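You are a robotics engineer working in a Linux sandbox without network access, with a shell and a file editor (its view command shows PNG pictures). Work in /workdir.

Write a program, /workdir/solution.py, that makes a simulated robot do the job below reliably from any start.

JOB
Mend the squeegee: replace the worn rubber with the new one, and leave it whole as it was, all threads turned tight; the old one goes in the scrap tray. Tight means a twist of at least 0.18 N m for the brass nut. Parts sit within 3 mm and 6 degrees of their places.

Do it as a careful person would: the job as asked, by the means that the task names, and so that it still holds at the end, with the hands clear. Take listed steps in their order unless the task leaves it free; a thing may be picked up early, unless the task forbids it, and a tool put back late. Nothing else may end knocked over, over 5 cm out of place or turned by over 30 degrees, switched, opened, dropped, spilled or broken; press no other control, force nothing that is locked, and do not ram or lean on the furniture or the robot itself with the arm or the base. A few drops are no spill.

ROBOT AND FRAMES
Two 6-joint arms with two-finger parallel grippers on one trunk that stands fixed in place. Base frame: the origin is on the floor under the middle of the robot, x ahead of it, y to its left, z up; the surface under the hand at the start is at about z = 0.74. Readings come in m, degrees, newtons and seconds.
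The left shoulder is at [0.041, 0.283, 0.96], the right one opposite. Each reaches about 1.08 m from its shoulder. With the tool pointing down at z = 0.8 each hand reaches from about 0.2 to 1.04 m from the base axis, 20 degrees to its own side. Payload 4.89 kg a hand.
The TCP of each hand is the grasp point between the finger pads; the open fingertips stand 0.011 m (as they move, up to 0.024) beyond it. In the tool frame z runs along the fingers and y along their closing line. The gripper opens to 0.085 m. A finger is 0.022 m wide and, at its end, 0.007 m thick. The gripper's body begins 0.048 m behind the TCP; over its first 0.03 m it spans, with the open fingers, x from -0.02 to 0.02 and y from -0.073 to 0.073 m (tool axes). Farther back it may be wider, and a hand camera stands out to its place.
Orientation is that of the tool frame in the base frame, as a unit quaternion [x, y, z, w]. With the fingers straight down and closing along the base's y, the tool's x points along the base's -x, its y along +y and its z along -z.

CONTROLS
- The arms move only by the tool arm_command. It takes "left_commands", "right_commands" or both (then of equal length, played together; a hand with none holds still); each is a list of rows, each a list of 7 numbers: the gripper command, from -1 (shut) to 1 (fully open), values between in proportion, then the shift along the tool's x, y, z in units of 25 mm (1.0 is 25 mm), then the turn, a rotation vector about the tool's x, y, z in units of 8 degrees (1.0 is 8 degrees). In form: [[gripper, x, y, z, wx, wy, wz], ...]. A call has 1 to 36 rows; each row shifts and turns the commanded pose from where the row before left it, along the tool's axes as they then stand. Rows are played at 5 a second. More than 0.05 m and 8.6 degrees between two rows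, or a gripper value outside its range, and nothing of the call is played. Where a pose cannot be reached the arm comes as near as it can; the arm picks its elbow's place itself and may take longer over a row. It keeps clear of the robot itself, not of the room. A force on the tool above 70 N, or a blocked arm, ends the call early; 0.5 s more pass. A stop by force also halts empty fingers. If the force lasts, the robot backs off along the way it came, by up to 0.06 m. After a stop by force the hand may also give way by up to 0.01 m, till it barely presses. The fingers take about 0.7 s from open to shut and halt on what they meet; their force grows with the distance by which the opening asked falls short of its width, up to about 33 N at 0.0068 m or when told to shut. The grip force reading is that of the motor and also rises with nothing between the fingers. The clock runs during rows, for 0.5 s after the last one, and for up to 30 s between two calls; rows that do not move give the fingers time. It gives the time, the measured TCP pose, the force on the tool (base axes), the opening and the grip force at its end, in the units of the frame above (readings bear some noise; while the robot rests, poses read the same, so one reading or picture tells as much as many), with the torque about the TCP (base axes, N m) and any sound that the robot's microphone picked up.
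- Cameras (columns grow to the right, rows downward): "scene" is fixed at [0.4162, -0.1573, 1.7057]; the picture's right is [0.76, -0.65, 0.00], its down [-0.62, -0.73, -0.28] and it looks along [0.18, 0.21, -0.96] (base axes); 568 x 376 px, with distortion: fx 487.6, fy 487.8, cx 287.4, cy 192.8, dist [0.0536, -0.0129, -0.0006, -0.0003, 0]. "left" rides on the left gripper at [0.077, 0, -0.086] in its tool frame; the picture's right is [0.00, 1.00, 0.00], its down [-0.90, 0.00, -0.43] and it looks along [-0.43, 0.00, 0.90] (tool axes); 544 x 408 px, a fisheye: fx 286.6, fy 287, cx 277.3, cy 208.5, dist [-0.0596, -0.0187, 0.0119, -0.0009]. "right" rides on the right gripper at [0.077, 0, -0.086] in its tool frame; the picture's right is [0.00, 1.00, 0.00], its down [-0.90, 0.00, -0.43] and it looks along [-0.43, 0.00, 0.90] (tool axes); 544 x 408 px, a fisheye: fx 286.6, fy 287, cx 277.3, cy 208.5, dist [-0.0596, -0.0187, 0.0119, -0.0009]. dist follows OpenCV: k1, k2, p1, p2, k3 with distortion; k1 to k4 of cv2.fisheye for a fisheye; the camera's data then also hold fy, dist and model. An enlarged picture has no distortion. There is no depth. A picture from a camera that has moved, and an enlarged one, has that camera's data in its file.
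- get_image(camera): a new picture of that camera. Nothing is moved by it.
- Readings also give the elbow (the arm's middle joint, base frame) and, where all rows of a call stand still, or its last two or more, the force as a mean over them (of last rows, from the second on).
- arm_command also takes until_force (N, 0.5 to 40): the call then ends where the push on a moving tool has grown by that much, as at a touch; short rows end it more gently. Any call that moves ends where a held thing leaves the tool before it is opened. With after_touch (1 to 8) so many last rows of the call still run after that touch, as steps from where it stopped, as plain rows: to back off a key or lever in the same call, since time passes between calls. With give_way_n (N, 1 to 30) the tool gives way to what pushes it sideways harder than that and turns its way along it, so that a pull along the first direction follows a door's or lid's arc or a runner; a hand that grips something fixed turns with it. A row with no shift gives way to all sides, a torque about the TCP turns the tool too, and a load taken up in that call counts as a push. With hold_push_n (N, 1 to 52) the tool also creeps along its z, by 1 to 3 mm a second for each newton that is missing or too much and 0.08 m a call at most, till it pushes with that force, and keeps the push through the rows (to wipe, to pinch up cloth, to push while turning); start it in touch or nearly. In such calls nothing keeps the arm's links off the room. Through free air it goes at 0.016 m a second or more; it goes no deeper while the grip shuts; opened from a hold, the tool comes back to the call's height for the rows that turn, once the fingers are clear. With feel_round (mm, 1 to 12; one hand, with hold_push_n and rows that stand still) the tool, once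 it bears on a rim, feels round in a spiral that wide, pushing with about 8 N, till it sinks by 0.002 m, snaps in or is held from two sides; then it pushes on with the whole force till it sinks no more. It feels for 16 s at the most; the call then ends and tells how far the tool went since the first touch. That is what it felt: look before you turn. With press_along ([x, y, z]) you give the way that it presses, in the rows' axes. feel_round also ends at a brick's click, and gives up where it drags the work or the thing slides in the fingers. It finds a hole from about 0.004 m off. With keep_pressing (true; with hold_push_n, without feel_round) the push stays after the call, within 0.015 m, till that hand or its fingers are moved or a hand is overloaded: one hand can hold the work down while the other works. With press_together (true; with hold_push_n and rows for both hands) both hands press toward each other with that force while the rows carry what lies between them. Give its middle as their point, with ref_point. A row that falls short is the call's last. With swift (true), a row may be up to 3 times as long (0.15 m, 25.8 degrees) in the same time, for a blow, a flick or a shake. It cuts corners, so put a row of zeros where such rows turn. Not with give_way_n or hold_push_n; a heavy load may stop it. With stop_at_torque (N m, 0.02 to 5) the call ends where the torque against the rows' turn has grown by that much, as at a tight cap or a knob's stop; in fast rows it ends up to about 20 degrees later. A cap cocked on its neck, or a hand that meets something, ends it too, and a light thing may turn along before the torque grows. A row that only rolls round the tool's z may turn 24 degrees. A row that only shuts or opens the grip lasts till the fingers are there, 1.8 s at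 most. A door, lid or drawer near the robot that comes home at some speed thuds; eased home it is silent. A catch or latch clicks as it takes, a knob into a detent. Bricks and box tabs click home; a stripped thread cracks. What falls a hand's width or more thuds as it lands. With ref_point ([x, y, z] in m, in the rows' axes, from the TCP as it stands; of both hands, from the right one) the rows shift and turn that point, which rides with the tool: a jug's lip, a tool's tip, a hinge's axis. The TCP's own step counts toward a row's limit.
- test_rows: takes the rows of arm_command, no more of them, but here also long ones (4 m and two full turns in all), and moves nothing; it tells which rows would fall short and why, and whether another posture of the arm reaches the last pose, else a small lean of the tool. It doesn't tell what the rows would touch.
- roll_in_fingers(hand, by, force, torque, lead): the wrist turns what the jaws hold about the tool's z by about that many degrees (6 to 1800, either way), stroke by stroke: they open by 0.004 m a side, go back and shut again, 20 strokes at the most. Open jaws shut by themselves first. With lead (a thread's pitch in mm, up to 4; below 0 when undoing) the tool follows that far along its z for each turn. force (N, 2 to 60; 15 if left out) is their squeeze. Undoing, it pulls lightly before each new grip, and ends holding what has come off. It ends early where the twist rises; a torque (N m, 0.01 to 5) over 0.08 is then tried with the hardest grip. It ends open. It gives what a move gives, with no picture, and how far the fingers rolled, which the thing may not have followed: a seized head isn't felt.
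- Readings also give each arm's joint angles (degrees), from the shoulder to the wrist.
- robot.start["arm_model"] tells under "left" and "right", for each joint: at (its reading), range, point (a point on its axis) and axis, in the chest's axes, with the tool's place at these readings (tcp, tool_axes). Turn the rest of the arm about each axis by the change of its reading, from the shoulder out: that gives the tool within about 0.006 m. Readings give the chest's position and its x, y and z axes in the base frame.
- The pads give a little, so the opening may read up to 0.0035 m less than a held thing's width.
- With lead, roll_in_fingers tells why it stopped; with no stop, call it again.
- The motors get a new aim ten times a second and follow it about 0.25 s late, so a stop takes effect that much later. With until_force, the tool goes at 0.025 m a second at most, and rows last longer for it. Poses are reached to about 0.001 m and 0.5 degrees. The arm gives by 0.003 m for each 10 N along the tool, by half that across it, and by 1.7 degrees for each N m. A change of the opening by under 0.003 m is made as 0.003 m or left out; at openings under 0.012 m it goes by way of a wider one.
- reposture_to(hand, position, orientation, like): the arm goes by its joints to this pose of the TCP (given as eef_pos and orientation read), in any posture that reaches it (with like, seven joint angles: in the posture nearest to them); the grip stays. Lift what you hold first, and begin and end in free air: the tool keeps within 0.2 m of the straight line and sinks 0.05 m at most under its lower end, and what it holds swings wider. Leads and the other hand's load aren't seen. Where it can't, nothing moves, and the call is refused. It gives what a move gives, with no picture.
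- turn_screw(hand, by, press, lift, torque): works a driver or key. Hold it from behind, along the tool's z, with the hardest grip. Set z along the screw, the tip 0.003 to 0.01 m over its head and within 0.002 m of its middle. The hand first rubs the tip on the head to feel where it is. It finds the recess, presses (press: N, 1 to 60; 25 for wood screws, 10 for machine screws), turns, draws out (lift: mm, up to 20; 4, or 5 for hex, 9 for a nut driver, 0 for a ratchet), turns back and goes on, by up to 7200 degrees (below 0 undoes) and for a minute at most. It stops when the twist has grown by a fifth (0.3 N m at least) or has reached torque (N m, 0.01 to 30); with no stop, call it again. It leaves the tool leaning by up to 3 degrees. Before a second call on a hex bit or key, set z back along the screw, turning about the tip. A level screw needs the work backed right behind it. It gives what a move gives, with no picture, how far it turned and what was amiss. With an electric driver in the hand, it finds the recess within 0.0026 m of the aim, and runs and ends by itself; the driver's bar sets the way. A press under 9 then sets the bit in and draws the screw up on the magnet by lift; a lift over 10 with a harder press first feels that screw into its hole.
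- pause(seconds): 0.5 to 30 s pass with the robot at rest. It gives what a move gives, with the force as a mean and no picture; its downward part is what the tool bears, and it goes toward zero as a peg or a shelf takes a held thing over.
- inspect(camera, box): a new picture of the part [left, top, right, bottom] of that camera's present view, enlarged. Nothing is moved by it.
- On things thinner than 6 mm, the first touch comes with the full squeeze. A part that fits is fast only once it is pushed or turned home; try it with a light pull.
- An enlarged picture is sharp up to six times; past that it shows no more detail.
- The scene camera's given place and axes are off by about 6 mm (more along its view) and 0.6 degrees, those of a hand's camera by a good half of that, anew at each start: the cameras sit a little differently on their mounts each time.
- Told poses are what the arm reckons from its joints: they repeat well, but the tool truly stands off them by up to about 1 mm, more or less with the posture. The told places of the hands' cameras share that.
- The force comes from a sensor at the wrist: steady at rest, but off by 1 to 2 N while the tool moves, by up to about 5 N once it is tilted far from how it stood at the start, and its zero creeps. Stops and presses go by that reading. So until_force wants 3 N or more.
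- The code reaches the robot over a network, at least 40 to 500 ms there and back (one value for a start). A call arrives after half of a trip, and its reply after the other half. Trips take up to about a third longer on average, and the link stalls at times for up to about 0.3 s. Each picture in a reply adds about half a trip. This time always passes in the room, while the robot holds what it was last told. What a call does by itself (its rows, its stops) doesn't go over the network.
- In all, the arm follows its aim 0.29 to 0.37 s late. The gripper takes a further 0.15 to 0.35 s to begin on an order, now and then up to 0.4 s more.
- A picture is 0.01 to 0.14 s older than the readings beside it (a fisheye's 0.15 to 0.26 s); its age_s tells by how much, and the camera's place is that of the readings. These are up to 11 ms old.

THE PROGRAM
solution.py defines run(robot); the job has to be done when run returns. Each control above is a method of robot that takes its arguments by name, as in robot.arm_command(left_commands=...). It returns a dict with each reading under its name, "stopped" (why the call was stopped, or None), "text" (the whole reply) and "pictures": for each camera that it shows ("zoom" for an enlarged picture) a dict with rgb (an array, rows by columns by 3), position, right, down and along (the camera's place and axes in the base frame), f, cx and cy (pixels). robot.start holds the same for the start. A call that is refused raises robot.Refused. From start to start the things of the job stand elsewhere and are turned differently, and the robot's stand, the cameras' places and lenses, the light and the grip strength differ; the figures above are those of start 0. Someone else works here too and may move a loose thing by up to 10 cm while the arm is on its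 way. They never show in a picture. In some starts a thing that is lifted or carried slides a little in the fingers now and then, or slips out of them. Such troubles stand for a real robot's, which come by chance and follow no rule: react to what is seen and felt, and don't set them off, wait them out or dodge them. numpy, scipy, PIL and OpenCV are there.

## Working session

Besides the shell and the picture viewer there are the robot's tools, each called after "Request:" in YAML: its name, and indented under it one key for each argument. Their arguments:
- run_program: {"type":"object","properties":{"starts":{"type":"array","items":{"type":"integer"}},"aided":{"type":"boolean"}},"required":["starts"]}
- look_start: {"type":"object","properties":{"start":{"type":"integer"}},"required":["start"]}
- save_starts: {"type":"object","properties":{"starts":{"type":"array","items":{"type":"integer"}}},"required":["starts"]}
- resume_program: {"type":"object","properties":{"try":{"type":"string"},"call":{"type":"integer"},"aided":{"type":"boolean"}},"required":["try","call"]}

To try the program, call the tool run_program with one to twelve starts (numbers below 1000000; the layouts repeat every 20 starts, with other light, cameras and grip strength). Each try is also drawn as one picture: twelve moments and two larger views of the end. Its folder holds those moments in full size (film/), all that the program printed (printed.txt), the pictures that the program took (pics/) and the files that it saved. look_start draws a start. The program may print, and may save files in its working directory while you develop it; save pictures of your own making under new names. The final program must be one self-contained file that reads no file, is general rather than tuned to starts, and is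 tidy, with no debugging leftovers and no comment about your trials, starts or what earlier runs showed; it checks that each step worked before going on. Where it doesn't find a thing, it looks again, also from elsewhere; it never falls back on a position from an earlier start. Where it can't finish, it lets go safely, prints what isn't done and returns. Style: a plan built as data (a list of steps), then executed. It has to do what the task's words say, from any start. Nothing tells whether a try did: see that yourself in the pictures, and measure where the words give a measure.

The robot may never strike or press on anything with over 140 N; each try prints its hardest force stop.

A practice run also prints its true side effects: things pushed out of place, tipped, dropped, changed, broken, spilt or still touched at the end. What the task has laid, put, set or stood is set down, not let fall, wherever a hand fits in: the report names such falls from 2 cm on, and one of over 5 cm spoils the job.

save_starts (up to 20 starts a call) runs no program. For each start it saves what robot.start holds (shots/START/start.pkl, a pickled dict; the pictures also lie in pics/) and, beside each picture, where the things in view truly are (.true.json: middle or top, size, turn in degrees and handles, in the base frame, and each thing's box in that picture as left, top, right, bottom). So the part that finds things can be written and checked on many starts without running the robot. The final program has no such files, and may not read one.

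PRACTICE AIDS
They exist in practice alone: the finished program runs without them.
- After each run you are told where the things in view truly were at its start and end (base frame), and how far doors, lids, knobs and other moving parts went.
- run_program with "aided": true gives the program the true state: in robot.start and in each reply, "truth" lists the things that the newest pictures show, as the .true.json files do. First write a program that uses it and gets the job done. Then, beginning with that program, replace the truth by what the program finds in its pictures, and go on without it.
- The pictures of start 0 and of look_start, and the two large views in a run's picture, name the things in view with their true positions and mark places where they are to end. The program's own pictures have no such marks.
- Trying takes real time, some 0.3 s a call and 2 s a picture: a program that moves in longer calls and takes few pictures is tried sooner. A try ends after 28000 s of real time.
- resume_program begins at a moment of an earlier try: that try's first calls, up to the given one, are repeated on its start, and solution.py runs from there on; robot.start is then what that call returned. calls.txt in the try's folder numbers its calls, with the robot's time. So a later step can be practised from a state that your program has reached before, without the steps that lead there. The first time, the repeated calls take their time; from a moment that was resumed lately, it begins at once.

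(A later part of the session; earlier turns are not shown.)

```bash
cd /workdir && wc -l src/*.py && cat build.sh && cat src/head.py src/geometry.py src/shapes.py
```

```text
  155 src/arm.py
  244 src/bench.py
   85 src/geometry.py
   13 src/head.py
  323 src/job.py
  168 src/shapes.py
  210 src/vision.py
 1198 total
#!/bin/bash
# build.sh [extra files...]: concatenates the sources into solution.py
cd /workdir; cat src/{head,geometry,shapes,vision,arm,bench,job}.py "$@" > solution.py; python -c "import solution" && wc -l solution.py
"""Mend the squeegee: swap the worn rubber for the new one and tighten the three wing nuts.

The hand cameras find each part by its colours and then fit its edges. The job is a list of
steps (PLAN); each step looks before it acts, checks its result and is tried again if it failed.
Lengths are in metres and angles in degrees. A pose is a 4 x 4 matrix in the base frame.
"""
from collections import namedtuple

import cv2
import numpy as np
from scipy.spatial import ConvexHull
from scipy.spatial.transform import Rotation


# ---------------------------------------------------------------- geometry

UP = np.array([0.0, 0.0, 1.0])


def frame(shift=(0, 0, 0), turn=(0, 0, 0)):
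    """Pose, or stack of poses, from a shift and a rotation vector."""
    shift, turn = np.broadcast_arrays(np.asarray(shift, float), np.asarray(turn, float))
    pose = np.tile(np.eye(4), shift.shape[:-1] + (1, 1))
    pose[..., :3, :3] = Rotation.from_rotvec(np.radians(turn).reshape(-1, 3)).as_matrix().reshape(*turn.shape, 3)
    pose[..., :3, 3] = shift
    return pose


HALF_TURN = frame(turn=180 * UP)


def level(place, yaw=0.0):
    return frame(place, yaw * UP)


def raised(pose, height):
    return frame(height * UP) @ pose


def nudged(pose, offset):
    """The pose shifted and turned in its own axes by six numbers."""
    return pose @ frame(offset[..., :3], offset[..., 3:])


def offset_between(pose, other):
    """The six numbers that nudge one pose onto another."""
    step = np.linalg.inv(pose) @ other
    return np.append(step[:3, 3], Rotation.from_matrix(step[:3, :3]).as_rotvec(degrees=True))


def placed(pose, points):
    return np.asarray(points, float) @ pose[..., :3, :3].swapaxes(-1, -2) + (
        pose[..., None, :3, 3] if pose.ndim > 2 else pose[:3, 3])


def heading(pose):
    return np.degrees(np.arctan2(pose[1, 0], pose[0, 0]))


def tilt(pose):
    return np.degrees(np.arccos(np.clip(pose[2, 2], -1, 1)))


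def leaning(pose):
    """The shortest rotation vector that takes the vertical to the pose's z."""
    return unit(np.cross(UP, pose[:3, 2])) * tilt(pose)


def upright(pose):
    return level(pose[:3, 3], heading(pose))


def facing(pose, other):
    """The pose or its half turn, whichever heads more like the other."""
    return pose if pose[:3, 0] @ other[:3, 0] > 0 else pose @ HALF_TURN


def wrap(angle, period=360.0):
    return (angle + period / 2) % period - period / 2


def unit(vectors):
    return vectors / np.maximum(np.linalg.norm(vectors, axis=-1, keepdims=True), 1e-12)


def grid(xs, ys, zs):
    return np.stack(np.meshgrid(xs, ys, zs), axis=-1).reshape(-1, 3).astype(float)


def ring(radius, z, x=0.0, y=0.0, count=24):
    angles = np.arange(count) * 2 * np.pi / count
    return np.column_stack([x + radius * np.cos(angles), y + radius * np.sin(angles), np.full(count, z)])


def outline(half_x, half_y, z, y=0.0):
    return np.vstack([grid(np.linspace(-half_x, half_x, 12), [y - half_y, y + half_y], z),
                      grid([-half_x, half_x], y + np.linspace(-half_y, half_y, 6)[1:-1], z)])


# ---------------------------------------------------------------- the parts

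class Shape:
    """A part as a camera sees it: the edges of convex pieces, rims of holes, and coloured spots.

    A spot group is (colour, weight, points); a weight below zero says "not this colour".
    """

    def __init__(self, pieces, spots, rims=(), screens=(), spacing=0.003):
        self.spots = spots
        self.hulls = [ConvexHull(piece) for piece in [*pieces, *screens]]
        edges = [edge for hull in self.hulls[:len(pieces)] for edge in self._creases(hull, spacing)]
        for rim in rims:
            tangents = unit(np.roll(rim, 1, axis=0) - np.roll(rim, -1, axis=0))
            edges += [(point, tangent, UP, np.zeros(3)) for point, tangent in zip(rim, tangents)]
        self.points, self.tangents, self.face_a, self.face_b = np.array(edges).swapaxes(0, 1)
        self.sharp = np.sum(self.face_a * self.face_b, axis=1) < 0.6

    @staticmethod
    def _creases(hull, spacing):
        for face, others in enumerate(hull.neighbors):
            for corner, other in enumerate(others):
                normals = hull.equations[[face, other], :3]
                if face < other and normals[0] @ normals[1] < 0.9999:
                    start, end = hull.points[np.delete(hull.simplices[face], corner)]
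                    count = max(1, round(np.linalg.norm(end - start) / spacing))
                    for share in (np.arange(count) + 0.5) / count:
                        yield start + share * (end - start), unit(end - start), *normals

    def visible(self, eye):
        """Which edge points show from a place given in the part's own axes."""
        rays = eye - self.points
        front_a, front_b = (np.sum(rays * face, axis=1) > 0 for face in (self.face_a, self.face_b))
        shown = np.where(self.sharp, front_a | front_b, front_a ^ front_b)
        for hull in self.hulls:
            heights = self.points @ hull.equations[:, :3].T + hull.equations[:, 3] + 1e-4
            slopes = rays @ hull.equations[:, :3].T
            crossings = -heights / np.where(slopes == 0, 1e-12, slopes)
            enter = np.where(slopes < 0, crossings, 0).max(axis=1)
            leave = np.where(slopes >= 0, crossings, 1).min(axis=1)
            shown &= np.maximum(enter, 0) >= leave
        return shown


# Colours are stretches in the plane of log(R/G) and log(G/B), counted from the board's colour:
# from, to and width.
GREY = (-0.11, -0.20)
COLOURS = {
    'brass': [((0.11, 0.50), (0.14, 0.80), 0.07), ((0.14, 0.80), (0.30, 1.40), 0.12)],
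    'worn': [((0.22, 0.46), (1.30, -0.30), 0.09), ((0.16, 0.25), (0.22, 0.46), 0.07),
             ((0.80, -0.26), (1.30, -0.30), 0.05)],
    'green': [((-0.90, 0.40), (-0.55, 0.20), 0.16)],
    'steel': [((-0.14, -0.24), (-0.08, -0.17), 0.07)],
    'handle': [((0.15, 0.0), (0.35, 0.08), 0.07)],
    'red': [((0.55, -0.12), (0.90, -0.10), 0.13)],
}
BOARD_COLOUR = np.array([0.15, 0.25])

# Heights count from the top of the clamp bar in its seat.
BOARD = -0.027
CRADLE_TOP = -0.015
LEDGE = -0.019
RIDGE_TOP = -0.003
STUD_TOP = 0.0097
BAR_HEIGHT = 0.74 + 0.012 - BOARD  # table, board and squeegee; measured by touch before it is relied on

STUD_X = (-0.075, 0.0, 0.075)
HALF_LENGTH = 0.11
HUB_WIDTH = 0.014
PITCH = 0.001
TRAY_DEPTH = 0.024
TRAY_INSIDE = (0.128, 0.052)
ON_BOARD = np.array([0.008, 0.005, 0, 0, 0, 6])  # the steps of a search for a thing that lies flat at a known height


class Part:
    """A loose thing of the job.

    `rest` is the height of its origin when it lies on the board, `rise` how much higher it may lie,
    and `spread` the steps in which a search shifts and turns it. A fit is worth a closer look if the
    share of its edges that show in the pictures is over `doubtful`, and is trusted over `certain`.
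    """

    def __init__(self, name, shape, rest, rise, spread, doubtful=0.4, certain=0.65):
        self.name, self.shape, self.rest, self.rise, self.spread = name, shape, rest, rise, np.array(spread)
        self.doubtful, self.certain = doubtful, certain


class Strip(Part):
    """A flat part with three holes. Its origin is its middle, x runs along it, the holes lie toward -y."""

    def __init__(self, name, colour, width, thickness, hole_offset):
        self.colour, self.width, self.thickness, self.hole_offset = colour, width, thickness, hole_offset
        super().__init__(name, self.squeezed(width), BOARD + thickness / 2, 0.04, (0.008, 0.005, 0.006, 6, 4, 6))

    def squeezed(self, width):
        """Its shape between jaws that stand this wide."""
        top, half = self.thickness / 2, width / 2
        inside = grid(np.linspace(-0.107, 0.107, 12), np.linspace(0.003 - half, half - 0.003, 4), top)
        around = outline(HALF_LENGTH + 0.006, half + 0.006, 0)
        return Shape([grid([-HALF_LENGTH, HALF_LENGTH], [-half, half], [-top, top])],
                     [(self.colour, 0.6, inside), (self.colour, -0.4, around)],
                     rims=[ring(0.004, top, x, -self.hole_offset * width / self.width) for x in STUD_X],
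                     spacing=0.005)


NEW = Strip('new rubber', 'green', 0.052, 0.009, 0.010)
WORN = Strip('worn rubber', 'worn', 0.052, 0.009, 0.010)
BAR = Strip('clamp bar', 'steel', 0.030, 0.010, 0.0)
SEATS = {strip: frame([0, strip.hole_offset, foot + strip.thickness / 2])
         for strip, foot in ((NEW, LEDGE), (WORN, LEDGE), (BAR, -BAR.thickness))}


def hub(x=0.0):
    return np.vstack([ring(HUB_WIDTH / 2, 0, x), ring(HUB_WIDTH / 2, 0.010, x)])


def wing(side):
    profile = [(0.0055, 0.002), (0.0133, 0.006), (0.0165, 0.011), (0.0162, 0.020), (0.0106, 0.020), (0.0055, 0.010)]
    return np.array([(side * r, y, z) for r, z in profile for y in (-0.0018, 0.0018)])


# A nut's origin is the middle of its foot, with the wings along x.
NUT = Part('brass nut',
           Shape([hub(), wing(-1), wing(1)],
                 [('brass', 0.35, ring(0.0053, 0.010, count=10)),
                  ('brass', 0.35, grid([-0.015, -0.012, -0.009, 0.009, 0.012, 0.015], 0, [0.010, 0.014])),
                  ('brass', -0.3, np.vstack([grid([-0.015, 0.015], [-0.007, 0.007], [0.008, 0.014]),
                                             grid([-0.004, 0.004], [-0.012, 0.012], 0.006)]))],
                 rims=[ring(0.00325, 0.010)], spacing=0.0015),
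           BOARD, 0.03, (0.003, 0.003, 0.003, 0, 0, 15), certain=0.5)

# The tray's origin is the middle of its rim, with x along it.
TRAY = Part('scrap tray',
            Shape([grid([-0.131, 0.131], [-0.055, 0.055], [-0.0001, 0])],
                  [('red', 0.6, outline(0.127, 0.051, 0)), ('red', -0.4, outline(0.141, 0.065, -0.004))],
                  spacing=0.006),
            BOARD + 0.028, 0.0, ON_BOARD, doubtful=0.15, certain=0.25)

# The squeegee's origin is on the middle stud; x runs along the studs and y points to the rubber's free edge.
ALONG = np.linspace(-0.105, 0.105, 10)
SQUEEGEE = Shape([grid([-HALF_LENGTH, HALF_LENGTH], [-0.015, 0.015], [-BAR.thickness, 0]), *map(hub, STUD_X)],
                 [('steel', 0.3, grid(ALONG, [-0.011, 0.011], 0)),
                  ('steel', -0.2, outline(HALF_LENGTH + 0.006, 0.022, RIDGE_TOP)),
                  ('handle', 0.25, grid(ALONG, [-0.028, -0.058], RIDGE_TOP)),
                  ('brass', 0.25, np.vstack([ring(0.005, 0.010, x, count=6) for x in STUD_X]))],
                 rims=[ring(0.00325, 0.010, x) for x in STUD_X],
                 screens=[grid([-HALF_LENGTH, HALF_LENGTH], [-0.066, -0.017], [BOARD, RIDGE_TOP]),
                          grid([-HALF_LENGTH, HALF_LENGTH], [-0.016, 0.036], [LEDGE, -0.009])], spacing=0.005)
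STUDS = Shape([np.vstack([ring(0.003, -0.007, x), ring(0.003, STUD_TOP - 0.0011, x), ring(0.002, STUD_TOP, x)])
               for x in STUD_X],
              [('steel', 0.6, grid(STUD_X, 0, [0.002, 0.005, 0.008])),
               ('steel', -0.4, np.vstack([ring(0.008, 0.004, x, count=6) for x in STUD_X]))],
              screens=[grid([-HALF_LENGTH, HALF_LENGTH], [-0.016, 0.018], [BOARD, -0.005])], spacing=0.0015)


# The handle's ridge and the cradle round it show at every stage of the job.
RIDGE_Y = (-0.066, -0.017)
CRADLE = Shape([np.vstack([grid([-HALF_LENGTH, HALF_LENGTH], RIDGE_Y, [LEDGE, RIDGE_TOP - 0.003]),
                           grid([-0.1085, 0.1085], np.add(RIDGE_Y, [0.0015, -0.0015]), RIDGE_TOP - 0.0008),
                           grid([-0.107, 0.107], np.add(RIDGE_Y, [0.003, -0.003]), RIDGE_TOP)]),
                grid([-0.107, 0.107], [-0.078, -0.070], [BOARD, CRADLE_TOP]),
                *(grid([side * 0.113, side * 0.121], [-0.078, 0.029], [BOARD, CRADLE_TOP]) for side in (-1, 1))],
               [('handle', 0.6, grid(ALONG, np.linspace(-0.062, -0.021, 4), RIDGE_TOP)),
                ('handle', -0.4, np.vstack([grid(ALONG, -0.076, CRADLE_TOP),
                                            grid([-0.12, 0.12], np.linspace(-0.07, 0.02, 5), CRADLE_TOP)]))],
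               screens=[grid([-HALF_LENGTH, HALF_LENGTH], [-0.016, 0.016], [BOARD, 0])], spacing=0.005)
```

```bash
cd /workdir && cat src/vision.py src/arm.py
```

```text
# ---------------------------------------------------------------- seeing

Match = namedtuple('Match', 'points pixels normals weights')
Fit = namedtuple('Fit', 'pose colour edges')


def fingertip(opening):
    """How far the fingertips stand beyond the TCP."""
    return float(np.interp(opening, [0, 0.014, 0.03, 0.04, 0.052, 0.065, 0.0853],
                           [0.0246, 0.0249, 0.0239, 0.023, 0.0211, 0.0184, 0.0113]))


def gripper_pieces(opening):
    """Convex pieces that cover the gripper, in tool axes."""
    tip, half = fingertip(opening), opening / 2
    pieces = [grid([-0.02, 0.02], [y, y + 0.025], [-0.07, -0.047]) for y in np.arange(-3, 3) * 0.025]
    for side in (-1, 1):
        pad = grid([-0.012, 0.012], side * np.array([half - 0.001, half + 0.009]), [tip - 0.04, tip + 0.001])
        knuckle = grid([-0.016, 0.016], side * np.array([half + 0.002, half + 0.016]), tip - 0.024)
        joint = grid([-0.02, 0.02], side * np.array([half - 0.002, half + 0.03]), tip - 0.046)
        root = grid([-0.02, 0.02], side * np.array([half * 0.35, 0.062]), -0.05)
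        pieces += [pad, np.vstack([knuckle, joint]), np.vstack([joint, root])]
    return pieces


class View:
    """One picture of a hand camera. `mount` is how the camera sits off its told place."""

    def __init__(self, picture, mount, tool, opening, board=None):
        self.lens = picture
        self.told = np.eye(4)
        self.told[:3] = np.column_stack([picture[key] for key in ('right', 'down', 'along', 'position')])
        self.camera = nudged(self.told, mount)
        self.image = cv2.GaussianBlur(picture['rgb'].astype(np.float32), (0, 0), 0.7 if 'dist' in picture else 1.2)
        self.clear = self._clear_part(tool, opening)
        chroma = -np.diff(np.log(self.image + 12), axis=2)
        self.board = self._board_colour(chroma[self.clear]) if board is None else board
        glare = np.clip((self.image.min(axis=2, keepdims=True) - 190) / 50, 0, 1)
        self.chroma = (chroma - self.board) * (1 - glare) + np.array(GREY) * glare
        self.maps = {}

    @staticmethod
    def _board_colour(chroma):
        """The commonest colour near the board's, best with grey things beside it."""
        def share(colours):
            return np.sqrt(np.mean(np.exp(-np.sum((samples - colours[:, None]) ** 2, axis=2) / 0.03 ** 2), axis=1))

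        samples, steps = chroma[::60], np.arange(-0.13, 0.135, 0.01)
        colours = BOARD_COLOUR + grid(steps, steps, 0)[:, :2]
        return colours[np.argmax(share(colours) + 0.5 * share(colours + GREY))]

    def _clear_part(self, tool, opening):
        clear = np.zeros(self.image.shape[:2], np.uint8)
        if 'dist' in self.lens:
            cv2.circle(clear, (round(self.lens['cx']), round(self.lens['cy'])), round(self.lens['f'] * 0.95), 1, -1)
        else:
            clear[:] = 1
        for piece in gripper_pieces(opening):
            corners = np.clip(self.project(placed(tool, piece)), -2e4, 2e4).astype(np.int32)
            cv2.fillConvexPoly(clear, cv2.convexHull(corners), 0)
        clear[[0, -1]] = clear[:, [0, -1]] = 0
        return clear > 0

    def project(self, points, camera=None):
        camera = self.camera if camera is None else camera
        local = (points - camera[:3, 3]) @ camera[:3, :3]
        lens = self.lens
        if 'dist' in lens:
            off_axis = np.maximum(np.hypot(local[..., 0], local[..., 1]), 1e-9)
            angle = np.arctan2(off_axis, local[..., 2])
            scale = angle * np.polyval([*lens['dist'][::-1], 1], np.minimum(angle, 1.3) ** 2) / off_axis
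        else:
            scale = 1 / np.maximum(local[..., 2], 0.005)
        focus, centre = [lens['f'], lens.get('fy', lens['f'])], [lens['cx'] - 0.5, lens['cy'] - 0.5]
        return local[..., :2] * scale[..., None] * focus + centre

    def at(self, values, pixels):
        height, width = values.shape[:2]
        return values[np.clip(pixels[..., 1] + 0.5, 0, height - 1).astype(int),
                      np.clip(pixels[..., 0] + 0.5, 0, width - 1).astype(int)]

    def likeness(self, colour):
        """From 1 where the picture has this colour to -1 where it has not; 0 where it is hidden."""
        if colour not in self.maps:
            like = 0
            for start, end, width in COLOURS[colour]:
                run, offsets = np.subtract(end, start), self.chroma - start
                offsets -= np.clip(offsets @ run / (run @ run), 0, 1)[..., None] * run
                like = np.maximum(like, 1 / (1 + (np.sum(offsets ** 2, axis=2) / width ** 2) ** 2 / 2))
            self.maps[colour] = cv2.GaussianBlur((2 * like - 1) * self.clear, (0, 0), 1.0)
        return self.maps[colour]

    def colour_score(self, shape, poses):
        return sum(weight * self.at(self.likeness(colour), self.project(placed(poses, points))).mean(axis=-1)
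                   for colour, weight, points in shape.spots)

    def match(self, shape, pose, radius):
        """For each edge point in view, the most likely edge in the picture within a radius."""
        eye = self.camera[:3, 3]
        shown = shape.visible(placed(np.linalg.inv(pose), eye))
        shown &= self.at(self.clear, self.project(placed(pose, shape.points)))
        if shown.sum() < 3:
            return None
        points = shape.points[shown]
        pixels = self.project(placed(pose, points))
        along = unit(self.project(placed(pose, points + 1e-4 * shape.tangents[shown])) - pixels)
        across = along[:, ::-1] * [1, -1]
        pixel_size = np.linalg.norm(placed(pose, points) - eye, axis=1) / self.lens['f']
        span = np.maximum(radius / pixel_size, 1.5)[:, None]
        steps = np.arange(-int(span.max()) - 3, int(span.max()) + 4)
        taps = (pixels[:, None] + steps[:, None] * across[:, None]).astype(np.float32)
        profiles = np.mean([cv2.remap(self.image, taps + np.float32(side * along[:, None]), None, cv2.INTER_LINEAR,
                                      borderMode=cv2.BORDER_REPLICATE) for side in (-1.5, 0, 1.5)], axis=0)
        slopes = np.linalg.norm(profiles[:, 2:] - profiles[:, :-2], axis=2)
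        before, here, after = slopes[:, :-2], slopes[:, 1:-1], slopes[:, 2:]
        contrast = here / (np.linalg.norm(profiles[:, 2:-2], axis=2) + 60)
        strength = contrast ** 2 / (contrast ** 2 + 0.08 ** 2) * ((here >= before) & (here > after))
        offsets = steps[2:-2] + 0.5 * (before - after) / np.minimum(before + after - 2 * here, -1e-6)
        merit = strength * np.exp(-2 * (offsets / span) ** 2) * self.at(self.clear, taps[:, 2:-2])
        best = np.arange(len(points)), merit.argmax(axis=1)
        found = merit[best] > 0.03
        return Match(points, pixels + (found * offsets[best])[:, None] * across, across * pixel_size[:, None],
                     found * strength[best] / (pixel_size + 3e-4) ** 2)

    def misses(self, match, pose, camera=None):
        return np.sum((self.project(placed(pose, match.points), camera) - match.pixels) * match.normals, axis=1)


def solve(misses, weights, start, spread, tolerance):
    """Robust least squares; `spread` says how far each unknown may lie from zero."""
    values, spread = np.array(start, float), np.maximum(spread, 1e-7)
    for _ in range(4):
        now = misses(values)
        slopes = np.column_stack([(misses(values + step) - now) * 1e3 for step in np.diag(spread) * 1e-3])
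        weighted = slopes.T * weights / (1 + (now / tolerance) ** 2)
        values -= spread * np.linalg.solve(weighted @ slopes + np.eye(len(values)), weighted @ now + values / spread)
    return values


def refine(shape, views, pose, spread, radius=0.004):
    """Move a pose, within a spread in its own axes, till the shape's edges lie on those in the pictures."""
    offset, support = np.zeros(6), 0.0
    for radius in np.geomspace(radius, 0.0006, 6):
        pairs = [(view, view.match(shape, nudged(pose, offset), radius)) for view in views]
        pairs = [pair for pair in pairs if pair[1]]
        if not pairs:
            break

        def misses(values):
            return np.concatenate([view.misses(match, nudged(pose, values)) for view, match in pairs])

        weights = np.concatenate([match.weights for _, match in pairs])
        offset = solve(misses, weights, offset, spread, radius / 2)
        support = np.mean((weights > 0) & (np.abs(misses(offset)) < 0.0005))
    pose = nudged(pose, offset)
    return Fit(pose, max(view.colour_score(shape, pose) for view in views), support)


def best_fit(shape, views, poses, spread, radius=0.004):
    fits = [refine(shape, views, pose, spread, radius) for pose in poses]
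    return max(fits, key=lambda fit: fit.colour + 2 * fit.edges)


def search(shape, views, seeds, spread, rng):
    """The best fit of a shape: rough poses climb toward its colours, the best are fitted to its edges."""
    def score(poses):
        return sum(view.colour_score(shape, poses) for view in views)

    poses = seeds
    for keep, scale in zip((200, 100, 60, 40, 30, 20, 12, 8, 6), np.geomspace(1.2, 0.2, 9)):
        poses = poses[np.argsort(-score(poses))[:keep]]
        offsets = rng.normal(size=(len(poses), 2400 // keep, 6)) * spread * scale
        offsets[:, 0] = 0
        tries = nudged(poses[:, None], offsets)
        poses = tries[np.arange(len(poses)), score(tries).argmax(axis=1)]
    rough = best_fit(shape, views, poses, spread).pose
    poses = rough @ frame(grid(np.arange(-3, 4) * spread[0], 0, 0))
    return best_fit(shape, views, [*poses, *(poses @ HALF_TURN)], spread)


def scatter(shape, view, centre, radius, rng, rise=0.0, lean=0.0):
    """Rough poses of any heading round a place, where the picture has the shape's main colour."""
    colour, _, points = shape.spots[0]
    places = centre + rng.uniform([-radius, -radius, 0], [radius, radius, rise], (300000, 3))
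    like = view.at(view.likeness(colour), view.project(places + points[0, 2] * UP))
    places = places[np.argsort(-like - rng.uniform(0, 1.5, len(like)))[:12000]]
    return (frame(places, rng.uniform(-180, 180, (len(places), 1)) * UP)
            @ frame(turn=rng.normal(size=places.shape) * [lean, lean / 2, 0]))


def calibrate(sightings, squeegee):
    """The camera's mount and the squeegee's pose that explain views from several sides.

    A sighting is a list of views and the pose that fits them alone; the squeegee's height stays as given.
    """
    pairs = [(view, view.match(SQUEEGEE, pose, 0.0008)) for views, pose in sightings for view in views]
    pairs = [pair for pair in pairs if pair[1]]

    def misses(values):
        pose = nudged(squeegee, values[6:])
        return np.concatenate([view.misses(match, pose, nudged(view.told, values[:6])) for view, match in pairs])

    weights = np.concatenate([match.weights for _, match in pairs])
    spread = [0.004, 0.004, 0.004, 0.3, 0.3, 0.3, 0.005, 0.005, 0, 0, 0, 2]
    values = np.zeros(12)
    for tolerance in (0.01, 0.002, 0.0005, 0.0003):
        values = solve(misses, weights, values, spread, tolerance)
    return values[:6], nudged(squeegee, values[6:]), np.median(np.abs(misses(values))[weights > 0])



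# ---------------------------------------------------------------- moving

FLIP = np.diag([-1.0, 1.0, -1.0, 1.0])
ROW_UNITS = np.array([0.025, 0.025, 0.025, 8, 8, 8])
PLAY = np.array([0.001, 0.001, 0.001, 0.6, 0.6, 0.6])  # how nearly the arm reaches its commanded pose
OPEN = 0.085
SHUT = 0.0


class Failed(Exception):
    """A step did not work out; the text says what was seen or felt."""


def require(condition, complaint):
    if not condition:
        raise Failed(complaint)


class Arm:
    """One arm with its gripper and camera.

    `pose` is measured and `aim` is commanded. Both are the tool's, flipped upright: a level pose
    means fingers straight down and closing along y, with the camera on the -x side.
    """

    def __init__(self, robot, side):
        self.robot, self.side = robot, side
        self.shoulder = np.array([0.06, 0.42 if side == 'left' else -0.42])
        self.mount, self.board_colour = np.zeros(6), None
        self.aim, self.zero = np.eye(4), np.zeros((2, 3))
        self.read(robot.start)
        self.jaws = self.width

    def read(self, reply, rows=()):
        """Take over the readings after these rows; gives why they were stopped, if they were.

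        Rows are relative and the commanded pose is never told, so it is reckoned from the rows and
        drawn toward the measured pose.
        """
        turn = Rotation.from_quat(reply[self.side + '_orientation']).as_rotvec(degrees=True)
        self.pose = frame(reply[self.side + '_eef_pos'], turn) @ FLIP
        self.place = self.pose[:3, 3]
        self.width = reply[self.side + '_width']
        self.wrench = np.array([reply[self.side + '_ft_force'], reply[self.side + '_ft_torque']])
        for row in rows:
            self.aim = nudged(self.aim @ FLIP, row[1:] * ROW_UNITS) @ FLIP
        doubt = np.clip(offset_between(self.pose, self.aim), -PLAY, PLAY)
        self.aim = nudged(self.pose, doubt / 2) if rows and not reply['stopped'] else self.pose
        return reply['stopped']

    def tare(self):
        self.zero = self.wrench @ self.pose[:3, :3]

    @property
    def force(self):
        return self.wrench[0] - self.pose[:3, :3] @ self.zero[0]

    @property
    def twist(self):
        return self.wrench[1] @ self.pose[:3, 2] - self.zero[1, 2]

    def distance(self, pose):
        return np.linalg.norm(pose[:2, 3] - self.shoulder)

    def neutral(self, pose):
        """The heading at which the wrist stands in the middle of its range, at the place of this pose."""
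        x, y = pose[:2, 3] - self.shoulder
        return np.degrees(np.arctan2(y, x) + np.sign(self.shoulder[1]) * 0.134 / np.hypot(x, y))

    def wrist(self, pose):
        """How far the wrist is turned from its middle in this pose."""
        return wrap(heading(frame(turn=-leaning(pose)) @ pose) - self.neutral(pose))

    def easiest(self, pose):
        """The pose or its half turn, whichever the wrist takes more easily."""
        return min(pose, pose @ HALF_TURN, key=lambda option: abs(self.wrist(option)))

    def row(self, shift=(0, 0, 0), turn=(0, 0, 0)):
        return [min(2 * self.jaws / OPEN - 1, 1.0), *(np.append(shift, turn) / ROW_UNITS).tolist()]

    def rows(self, start, goal, stride=0.03, count=1):
        """Rows for a straight move that never winds the wrist past its stop."""
        ends = np.array([[*pose[:3, 3], *leaning(pose), self.neutral(pose) + self.wrist(pose)]
                         for pose in (start, goal)])
        change = ends[1] - ends[0]
        count = int(np.ceil(max(count, np.linalg.norm(change[:3]) / stride, np.linalg.norm(change[3:]) / 8)))
        way = np.linspace(*ends, count + 1)
        poses = frame(way[:, :3], way[:, 3:6]) @ frame(turn=way[:, 6:] * UP) @ FLIP
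        return [self.row(*offset_between(*step).reshape(2, 3)) for step in zip(poses, poses[1:])]

    def roll_rows(self, angle, rise=0.0):
        """Rows that turn the hand about its own axis, anticlockwise as seen from above."""
        count = max(1, int(np.ceil(abs(angle) / 23)))
        return [self.row(-rise / count * UP, -angle / count * UP)] * count

    def play(self, rows, **stops):
        """Play rows; true if one of the given stops ended them. Any other stop is a failure."""
        for first in range(0, len(rows), 36):
            batch = rows[first:first + 36]
            stopped = self.read(self.robot.arm_command(**{self.side + '_commands': batch}, **stops), batch)
            if stopped:
                require(stops and 'left the tool' not in stopped, f'the {self.side} hand was stopped: {stopped}')
                return True
        return False

    def move(self, *goals, stride=0.03):
        legs = zip([self.aim, *goals], goals)
        self.play([row for leg in legs for row in self.rows(*leg, stride)] + [self.row()] * 2)

    def push(self, goal, force, stride):
        """Go toward a pose; true if a touch ended the move."""
        return self.play(self.rows(self.aim, goal, stride), until_force=force)

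    def settle(self, goal):
        """Get closer to a pose than one move does. The arm ignores tiny steps, so each try makes a hop."""
        self.move(goal)
        for _ in range(4):
            if np.linalg.norm(self.place[:2] - goal[:2, 3]) > 0.0004:
                self.move(raised(goal, 0.003), goal)
        require(np.linalg.norm(self.place - goal[:3, 3]) < 0.002, f'the {self.side} hand does not reach its aim')

    def travel(self, goal, height):
        """Go to a pose, crossing over at no less than a height."""
        over = [raised(pose, height - pose[2, 3]) for pose in (self.aim, goal) if pose[2, 3] < height - 0.002]
        self.move(*over, goal, stride=0.035)

    def set_jaws(self, width):
        self.jaws = width
        self.play([self.row()])

    def look(self, *details):
        """The camera's view, followed by enlarged views round the given points."""
        picture = self.robot.get_image(camera=self.side)['pictures'][self.side]
        wide = View(picture, self.mount, self.pose @ FLIP, self.width, self.board_colour)
        views, size = [wide], wide.image.shape[1::-1]
        for point in details:
            half = np.clip(picture['f'] * 0.035 / np.linalg.norm(point - picture['position']), 45, 100)
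            middle = np.clip(wide.project(point), half, np.subtract(size, half))
            box = [int(value) for value in (*(middle - half), *(middle + half))]
            zoom = self.robot.inspect(camera=self.side, box=box)['pictures']['zoom']
            views.append(View(zoom, self.mount, self.pose @ FLIP, self.width, wide.board))
        return views


def move_both(arms, shifts, stride, **stops):
    """Shift both hands in step; true if one of the given stops ended it."""
    count = max(1, np.linalg.norm(shifts, axis=1).max() / stride)
    rows = [arm.rows(arm.aim, frame(shift) @ arm.aim, 1.0, count) + [arm.row()] * 3 for arm, shift in zip(arms, shifts)]
    reply = arms[0].robot.arm_command(**{arm.side + '_commands': own for arm, own in zip(arms, rows)}, **stops)
    for arm, own in zip(arms, rows):
        arm.read(reply, own)
    require(stops or not reply['stopped'], f"the hands were stopped: {reply['stopped']}")
    return bool(reply['stopped'])
```

```bash
cd /workdir && cat src/bench.py
```

```text
# ---------------------------------------------------------------- finding, taking and setting down

CROSSING = 0.075  # an empty hand crosses the work with its TCP this high
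CLEARANCE = STUD_TOP + 0.007  # a carried part's lowest point stays this high
FAR_EDGE = 0.14  # the board ends this far beyond the studs, and the leaflet stands behind it
LOOKOUTS = [(-0.05, 0.0), (-0.05, 0.14), (-0.05, -0.14), (-0.17, 0.0)]
NUT_GRIP = 0.0025 + fingertip(HUB_WIDTH)  # height of the TCP over the foot of a nut that it holds
NUT_OPENING = 0.044
BITE = 0.006  # how far the fingertips reach down the sides of a strip

Load = namedtuple('Load', 'key grasp origin width')


class Bench:
    """Both arms, what is known of the things before them, and the skills that all steps share."""

    def __init__(self, robot):
        self.rng = np.random.default_rng(0)
        self.arms = [Arm(robot, 'left'), Arm(robot, 'right')]
        self.frames = {}  # the squeegee's pose as each arm measures it
        self.places = {}  # where each part was last, in the squeegee's axes; the nuts go by their numbers
        self.load = None

    @property
    def squeegee(self):
        return self.frames[self.arm]

    def at(self, x, y, z, yaw=0.0):
        return self.squeegee @ level([x, y, z], yaw)

    def height(self, pose):
        return pose[2, 3] - self.squeegee[2, 3]

    def note(self, key, pose):
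        self.places[key] = np.linalg.inv(self.squeegee) @ pose

    def where(self, key):
        return self.squeegee @ self.places[key]

    def update_squeegee(self, pose):
        """Take over a new measure of its place and heading, for both arms."""
        change = raised(upright(pose), -self.height(pose)) @ np.linalg.inv(self.squeegee)
        self.frames = {arm: change @ old for arm, old in self.frames.items()}

    def go(self, pose, arm=None):
        (arm or self.arm).travel(pose, (self.squeegee[2, 3] if self.frames else BAR_HEIGHT) + CROSSING)

    def park(self, arm):
        aside = level([0.5, arm.shoulder[1] + (self.squeegee[1, 3] / 2 if self.frames else 0), 1.0])
        if np.linalg.norm(arm.place - aside[:3, 3]) > 0.03:
            self.go(aside, arm)

    def switch(self, arm):
        """Work with this arm; the other one gets out of its way."""
        self.park(self.arms[arm is self.arms[0]])
        self.arm = arm
        return arm

    def use(self, *poses):
        """Work with the arm that reaches these poses more easily."""
        return self.switch(min(self.arms, key=lambda arm: max(map(arm.distance, poses)) - 0.02 * (arm is self.arm)))

    def look_from(self, pose, *details):
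        self.go(pose)
        return self.arm.look(*details)

    def fit_near(self, shape, views, pose, spread):
        """The best fit within a few times the spread of a pose."""
        seeds = nudged(pose, self.rng.normal(size=(2000, 6)) * spread * 1.5)
        return search(shape, views, seeds, np.array(spread), self.rng)

    def fit_within(self, part, views, pose, radius, avoid):
        """The best fit of any heading within a radius of a pose, away from the poses to avoid."""
        centre = np.append(pose[:2, 3], self.squeegee[2, 3] + part.rest)
        seeds = scatter(part.shape, views[-1], centre, radius, self.rng, part.rise, part.spread[3] * 1.5)
        for other in avoid:
            seeds = seeds[np.linalg.norm(seeds[:, :2, 3] - other[:2, 3], axis=1) > 0.022]
        if not len(seeds):
            return Fit(pose, -1, 0)
        fit = search(part.shape, views, seeds, part.spread, self.rng)
        flat = refine(part.shape, views, upright(fit.pose), part.spread * [1, 1, 1, 0, 0, 1])
        fit = flat if flat.edges > fit.edges - 0.06 else fit
        _, y, z = placed(np.linalg.inv(self.squeegee), fit.pose[:3, 3])
        return fit if y < FAR_EDGE and z > part.rest - 0.02 and tilt(fit.pose) < 45 else Fit(pose, -1, 0)

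    def spot(self, part, guess, avoid=()):
        """A view that shows a part, and its rough pose. The search widens from where it is thought to be."""
        self.arm.jaws = OPEN
        for x, y in LOOKOUTS:
            lookout = level([guess[0, 3] + x, guess[1, 3] + y, self.squeegee[2, 3] + 0.15], heading(guess))
            views = self.look_from(self.arm.easiest(lookout))
            for radius in (0.03, 0.13, 0.33):
                fit = self.fit_within(part, views, guess, radius, avoid)
                if fit.colour > 0.35 and fit.edges > part.doubtful:
                    return views, fit.pose
        raise Failed(f'the {part.name} is not to be seen')

    def locate(self, part, key=None, avoid=()):
        """The pose of a part on which two views agree."""
        key = part if key is None else key
        views, pose = self.spot(part, self.where(key), avoid)
        for turn in (25, -25, 70):
            above = raised(upright(pose), max(0.085, CROSSING - self.height(pose)))
            views = views[-1:] + self.look_from(self.arm.easiest(above) @ frame(turn=turn * UP))
            fit = self.fit_within(part, views, pose, 0.04, avoid)
            if fit.colour > 0.35:
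                pose = fit.pose
                self.note(key, pose)
                if fit.edges > part.certain:
                    return pose
        raise Failed(f'the views of the {part.name} do not agree')

    def refind_squeegee(self):
        """The board is loose, so after a mishap see whether the cradle still stands where it did."""
        arm, pose, views = self.use(self.squeegee), self.squeegee, []
        arm.jaws = OPEN
        for height, yaw, reach in ((0.14, 90, 0.12), (0.09, 0, 0.01)):
            views += self.look_from(arm.easiest(pose @ level([0, -0.02, height], yaw)))
            seeds = nudged(pose, self.rng.uniform(-1, 1, (20000, 6)) * [reach, reach, 0, 0, 0, 200 * reach])
            fit = search(CRADLE, views, seeds, ON_BOARD, self.rng)
            require(fit.colour > 0.4 and fit.pose[:3, 0] @ pose[:3, 0] > 0, 'the cradle is not clearly seen')
            pose = fit.pose
        ends = grid([-HALF_LENGTH, HALF_LENGTH], 0, 0)
        if np.abs(placed(np.linalg.inv(self.squeegee) @ pose, ends) - ends).max() > 0.003:
            self.update_squeegee(pose)

    def reach(self, pose, opening, slack=0.0, arm=None):
        """Come down on a pose, ready to stop at a touch; true if the fingers got to within the slack of it."""
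        arm = arm or self.arm
        arm.jaws = opening
        self.go(pose @ frame(max(0.028, CROSSING - self.height(pose)) * UP), arm)
        arm.tare()
        touched = arm.push(pose @ frame(0.012 * UP), 4, 0.004) or arm.push(pose, 4, 0.003)
        return not touched or placed(np.linalg.inv(pose), arm.place)[2] < slack

    def feel(self, spot, margin, force=3):
        """How far over a spot the shut fingers meet something, pressing with a force."""
        arm = self.arm
        if self.reach(arm.easiest(raised(spot, fingertip(SHUT) + margin)), SHUT):
            require(arm.push(raised(arm.aim, -margin - 0.012), force, 0.001), 'the fingers met nothing')
        return arm.place[2] - fingertip(SHUT) - spot[2, 3]

    def take(self, key, pose, width, lowest, clearance=CLEARANCE):
        """Shut the fingers on a part at this pose and lift its lowest point clear of the work."""
        arm = self.arm
        arm.set_jaws(SHUT)
        require(abs(arm.width - width + 0.001) < 0.003, f'the fingers shut to {arm.width * 1000:.0f} mm')
        self.load = Load(key, np.linalg.inv(arm.pose) @ pose, pose, arm.width)
        rise = max(0.012, self.squeegee[2, 3] + clearance - lowest)
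        require(not arm.push(raised(arm.aim, rise), 12, 0.005), 'the part is caught')

    def holding(self):
        return self.load is not None and self.arm.width > self.load.width - 0.003

    def load_pose(self):
        return self.arm.pose @ self.load.grasp

    def hand_for(self, pose):
        return pose @ np.linalg.inv(self.load.grasp)

    def carry(self, pose, turned_by=1.0):
        """Bring the load to a pose; it has its last heading after the given share of the way."""
        aim = self.hand_for(pose)
        self.arm.move(frame((1 - turned_by) * (self.arm.place - aim[:3, 3])) @ aim, aim, stride=0.02)
        require(self.holding(), 'the part slipped out of the fingers')

    def regard_load(self, shape, spread, *details):
        """Measure anew how the load sits in the fingers."""
        pose = self.load_pose()
        views = self.arm.look(*(placed(pose, point) for point in details))
        fit = refine(shape, views, pose, spread)
        if fit.edges < 0.75:
            fit = max(fit, self.fit_near(shape, views, pose, spread), key=lambda option: option.edges)
        require(fit.edges > 0.6, 'the part in the fingers is not clearly seen')
        self.load = self.load._replace(grasp=np.linalg.inv(self.arm.pose) @ facing(fit.pose, pose))

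    def lower_load(self, pose):
        """Lower the load till it bears on something; gives how far over the height of a pose that is."""
        arm = self.arm
        if not arm.push(self.hand_for(raised(pose, 0.005)), 4, 0.003):
            arm.push(raised(arm.aim, -0.012), 3, 0.001)
        require(self.holding(), 'the part slipped out of the fingers')
        return self.load_pose()[2, 3] - pose[2, 3]

    def release(self):
        """Open the fingers a little and draw them clear."""
        arm = self.arm
        if self.load:
            self.note(self.load.key, self.load_pose())
            self.load = None
        if arm.jaws == SHUT:
            arm.set_jaws(min(arm.width + 0.012, OPEN))
        arm.move(arm.aim @ frame(0.035 * UP))

    def let_go(self):
        """After a failure: put back what is still held and lift the hand clear."""
        try:
            if self.holding():
                arm, origin = self.arm, self.load.origin
                arm.move(raised(arm.aim, max(0.0, CLEARANCE + 0.005 - self.height(self.load_pose()))), stride=0.005)
                self.carry(raised(origin, max(0.012, CLEARANCE + 0.005 - self.height(origin))))
                self.lower_load(origin)
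        finally:
            self.release()

    def pick_strip(self, strip, pose, goal):
        """Take a strip across its middle, or beside that where the fingers find no room."""
        arm = self.arm
        turn = min(np.eye(4), HALF_TURN, key=lambda turn: max(abs(arm.wrist(end @ turn)) for end in (pose, goal)))
        depth = strip.thickness / 2 - BITE + fingertip(strip.width)
        for along in (0, 0.025, -0.025):
            if self.reach(pose @ frame([along, 0, depth]) @ turn, strip.width + 0.013, slack=0.001):
                return self.take(strip, pose, strip.width, placed(pose, strip.shape.hulls[0].points)[:, 2].min())
            arm.move(arm.aim @ frame(0.02 * UP))
        raise Failed(f'the fingers find no room beside the {strip.name}')

    def see_nut(self, pose, rise):
        """Two enlarged views of a place, and the nut that stands there at up to a rise, if there is one."""
        self.arm.jaws = NUT_OPENING
        above = self.arm.easiest(raised(pose, CROSSING - self.height(pose)))
        views = [self.look_from(above @ frame([x, 0, 0]), placed(pose, 0.01 * UP))[1] for x in (0.06, -0.01)]
        seeds = pose @ frame(self.rng.uniform([-0.006, -0.006, -0.001], [0.006, 0.006, rise], (4000, 3)),
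                             self.rng.uniform(-90, 90, (4000, 1)) * UP)
        fit = search(NUT.shape, views, seeds, np.array([0.0015, 0.0015, 0.0015, 0, 0, 8]), self.rng)
        return views, fit.pose if fit.colour > 0.45 and fit.edges > 0.75 else None

    def find_nut(self, number):
        """The pose of a loose nut: the one left under this number, or else one that no other number claims."""
        nut = self.see_nut(upright(self.where(number)), 0.002)[1]
        if nut is None:
            others = [self.where(other) for other in range(len(STUD_X)) if other != number]
            nut = self.see_nut(self.locate(NUT, number, others), 0.002)[1]
        require(nut is not None, 'the nut does not stand upright')
        self.note(number, nut)
        return nut

    def pick_nut(self, number):
        nut = self.find_nut(number)
        require(self.reach(self.arm.easiest(raised(nut, NUT_GRIP)), 0.03, slack=0.002), 'the nut is boxed in')
        passes_others = abs(self.places[number][0, 3] - STUD_X[number]) > 0.03
        self.take(number, nut, HUB_WIDTH, nut[2, 3], CLEARANCE + 0.008 * passes_others)
```

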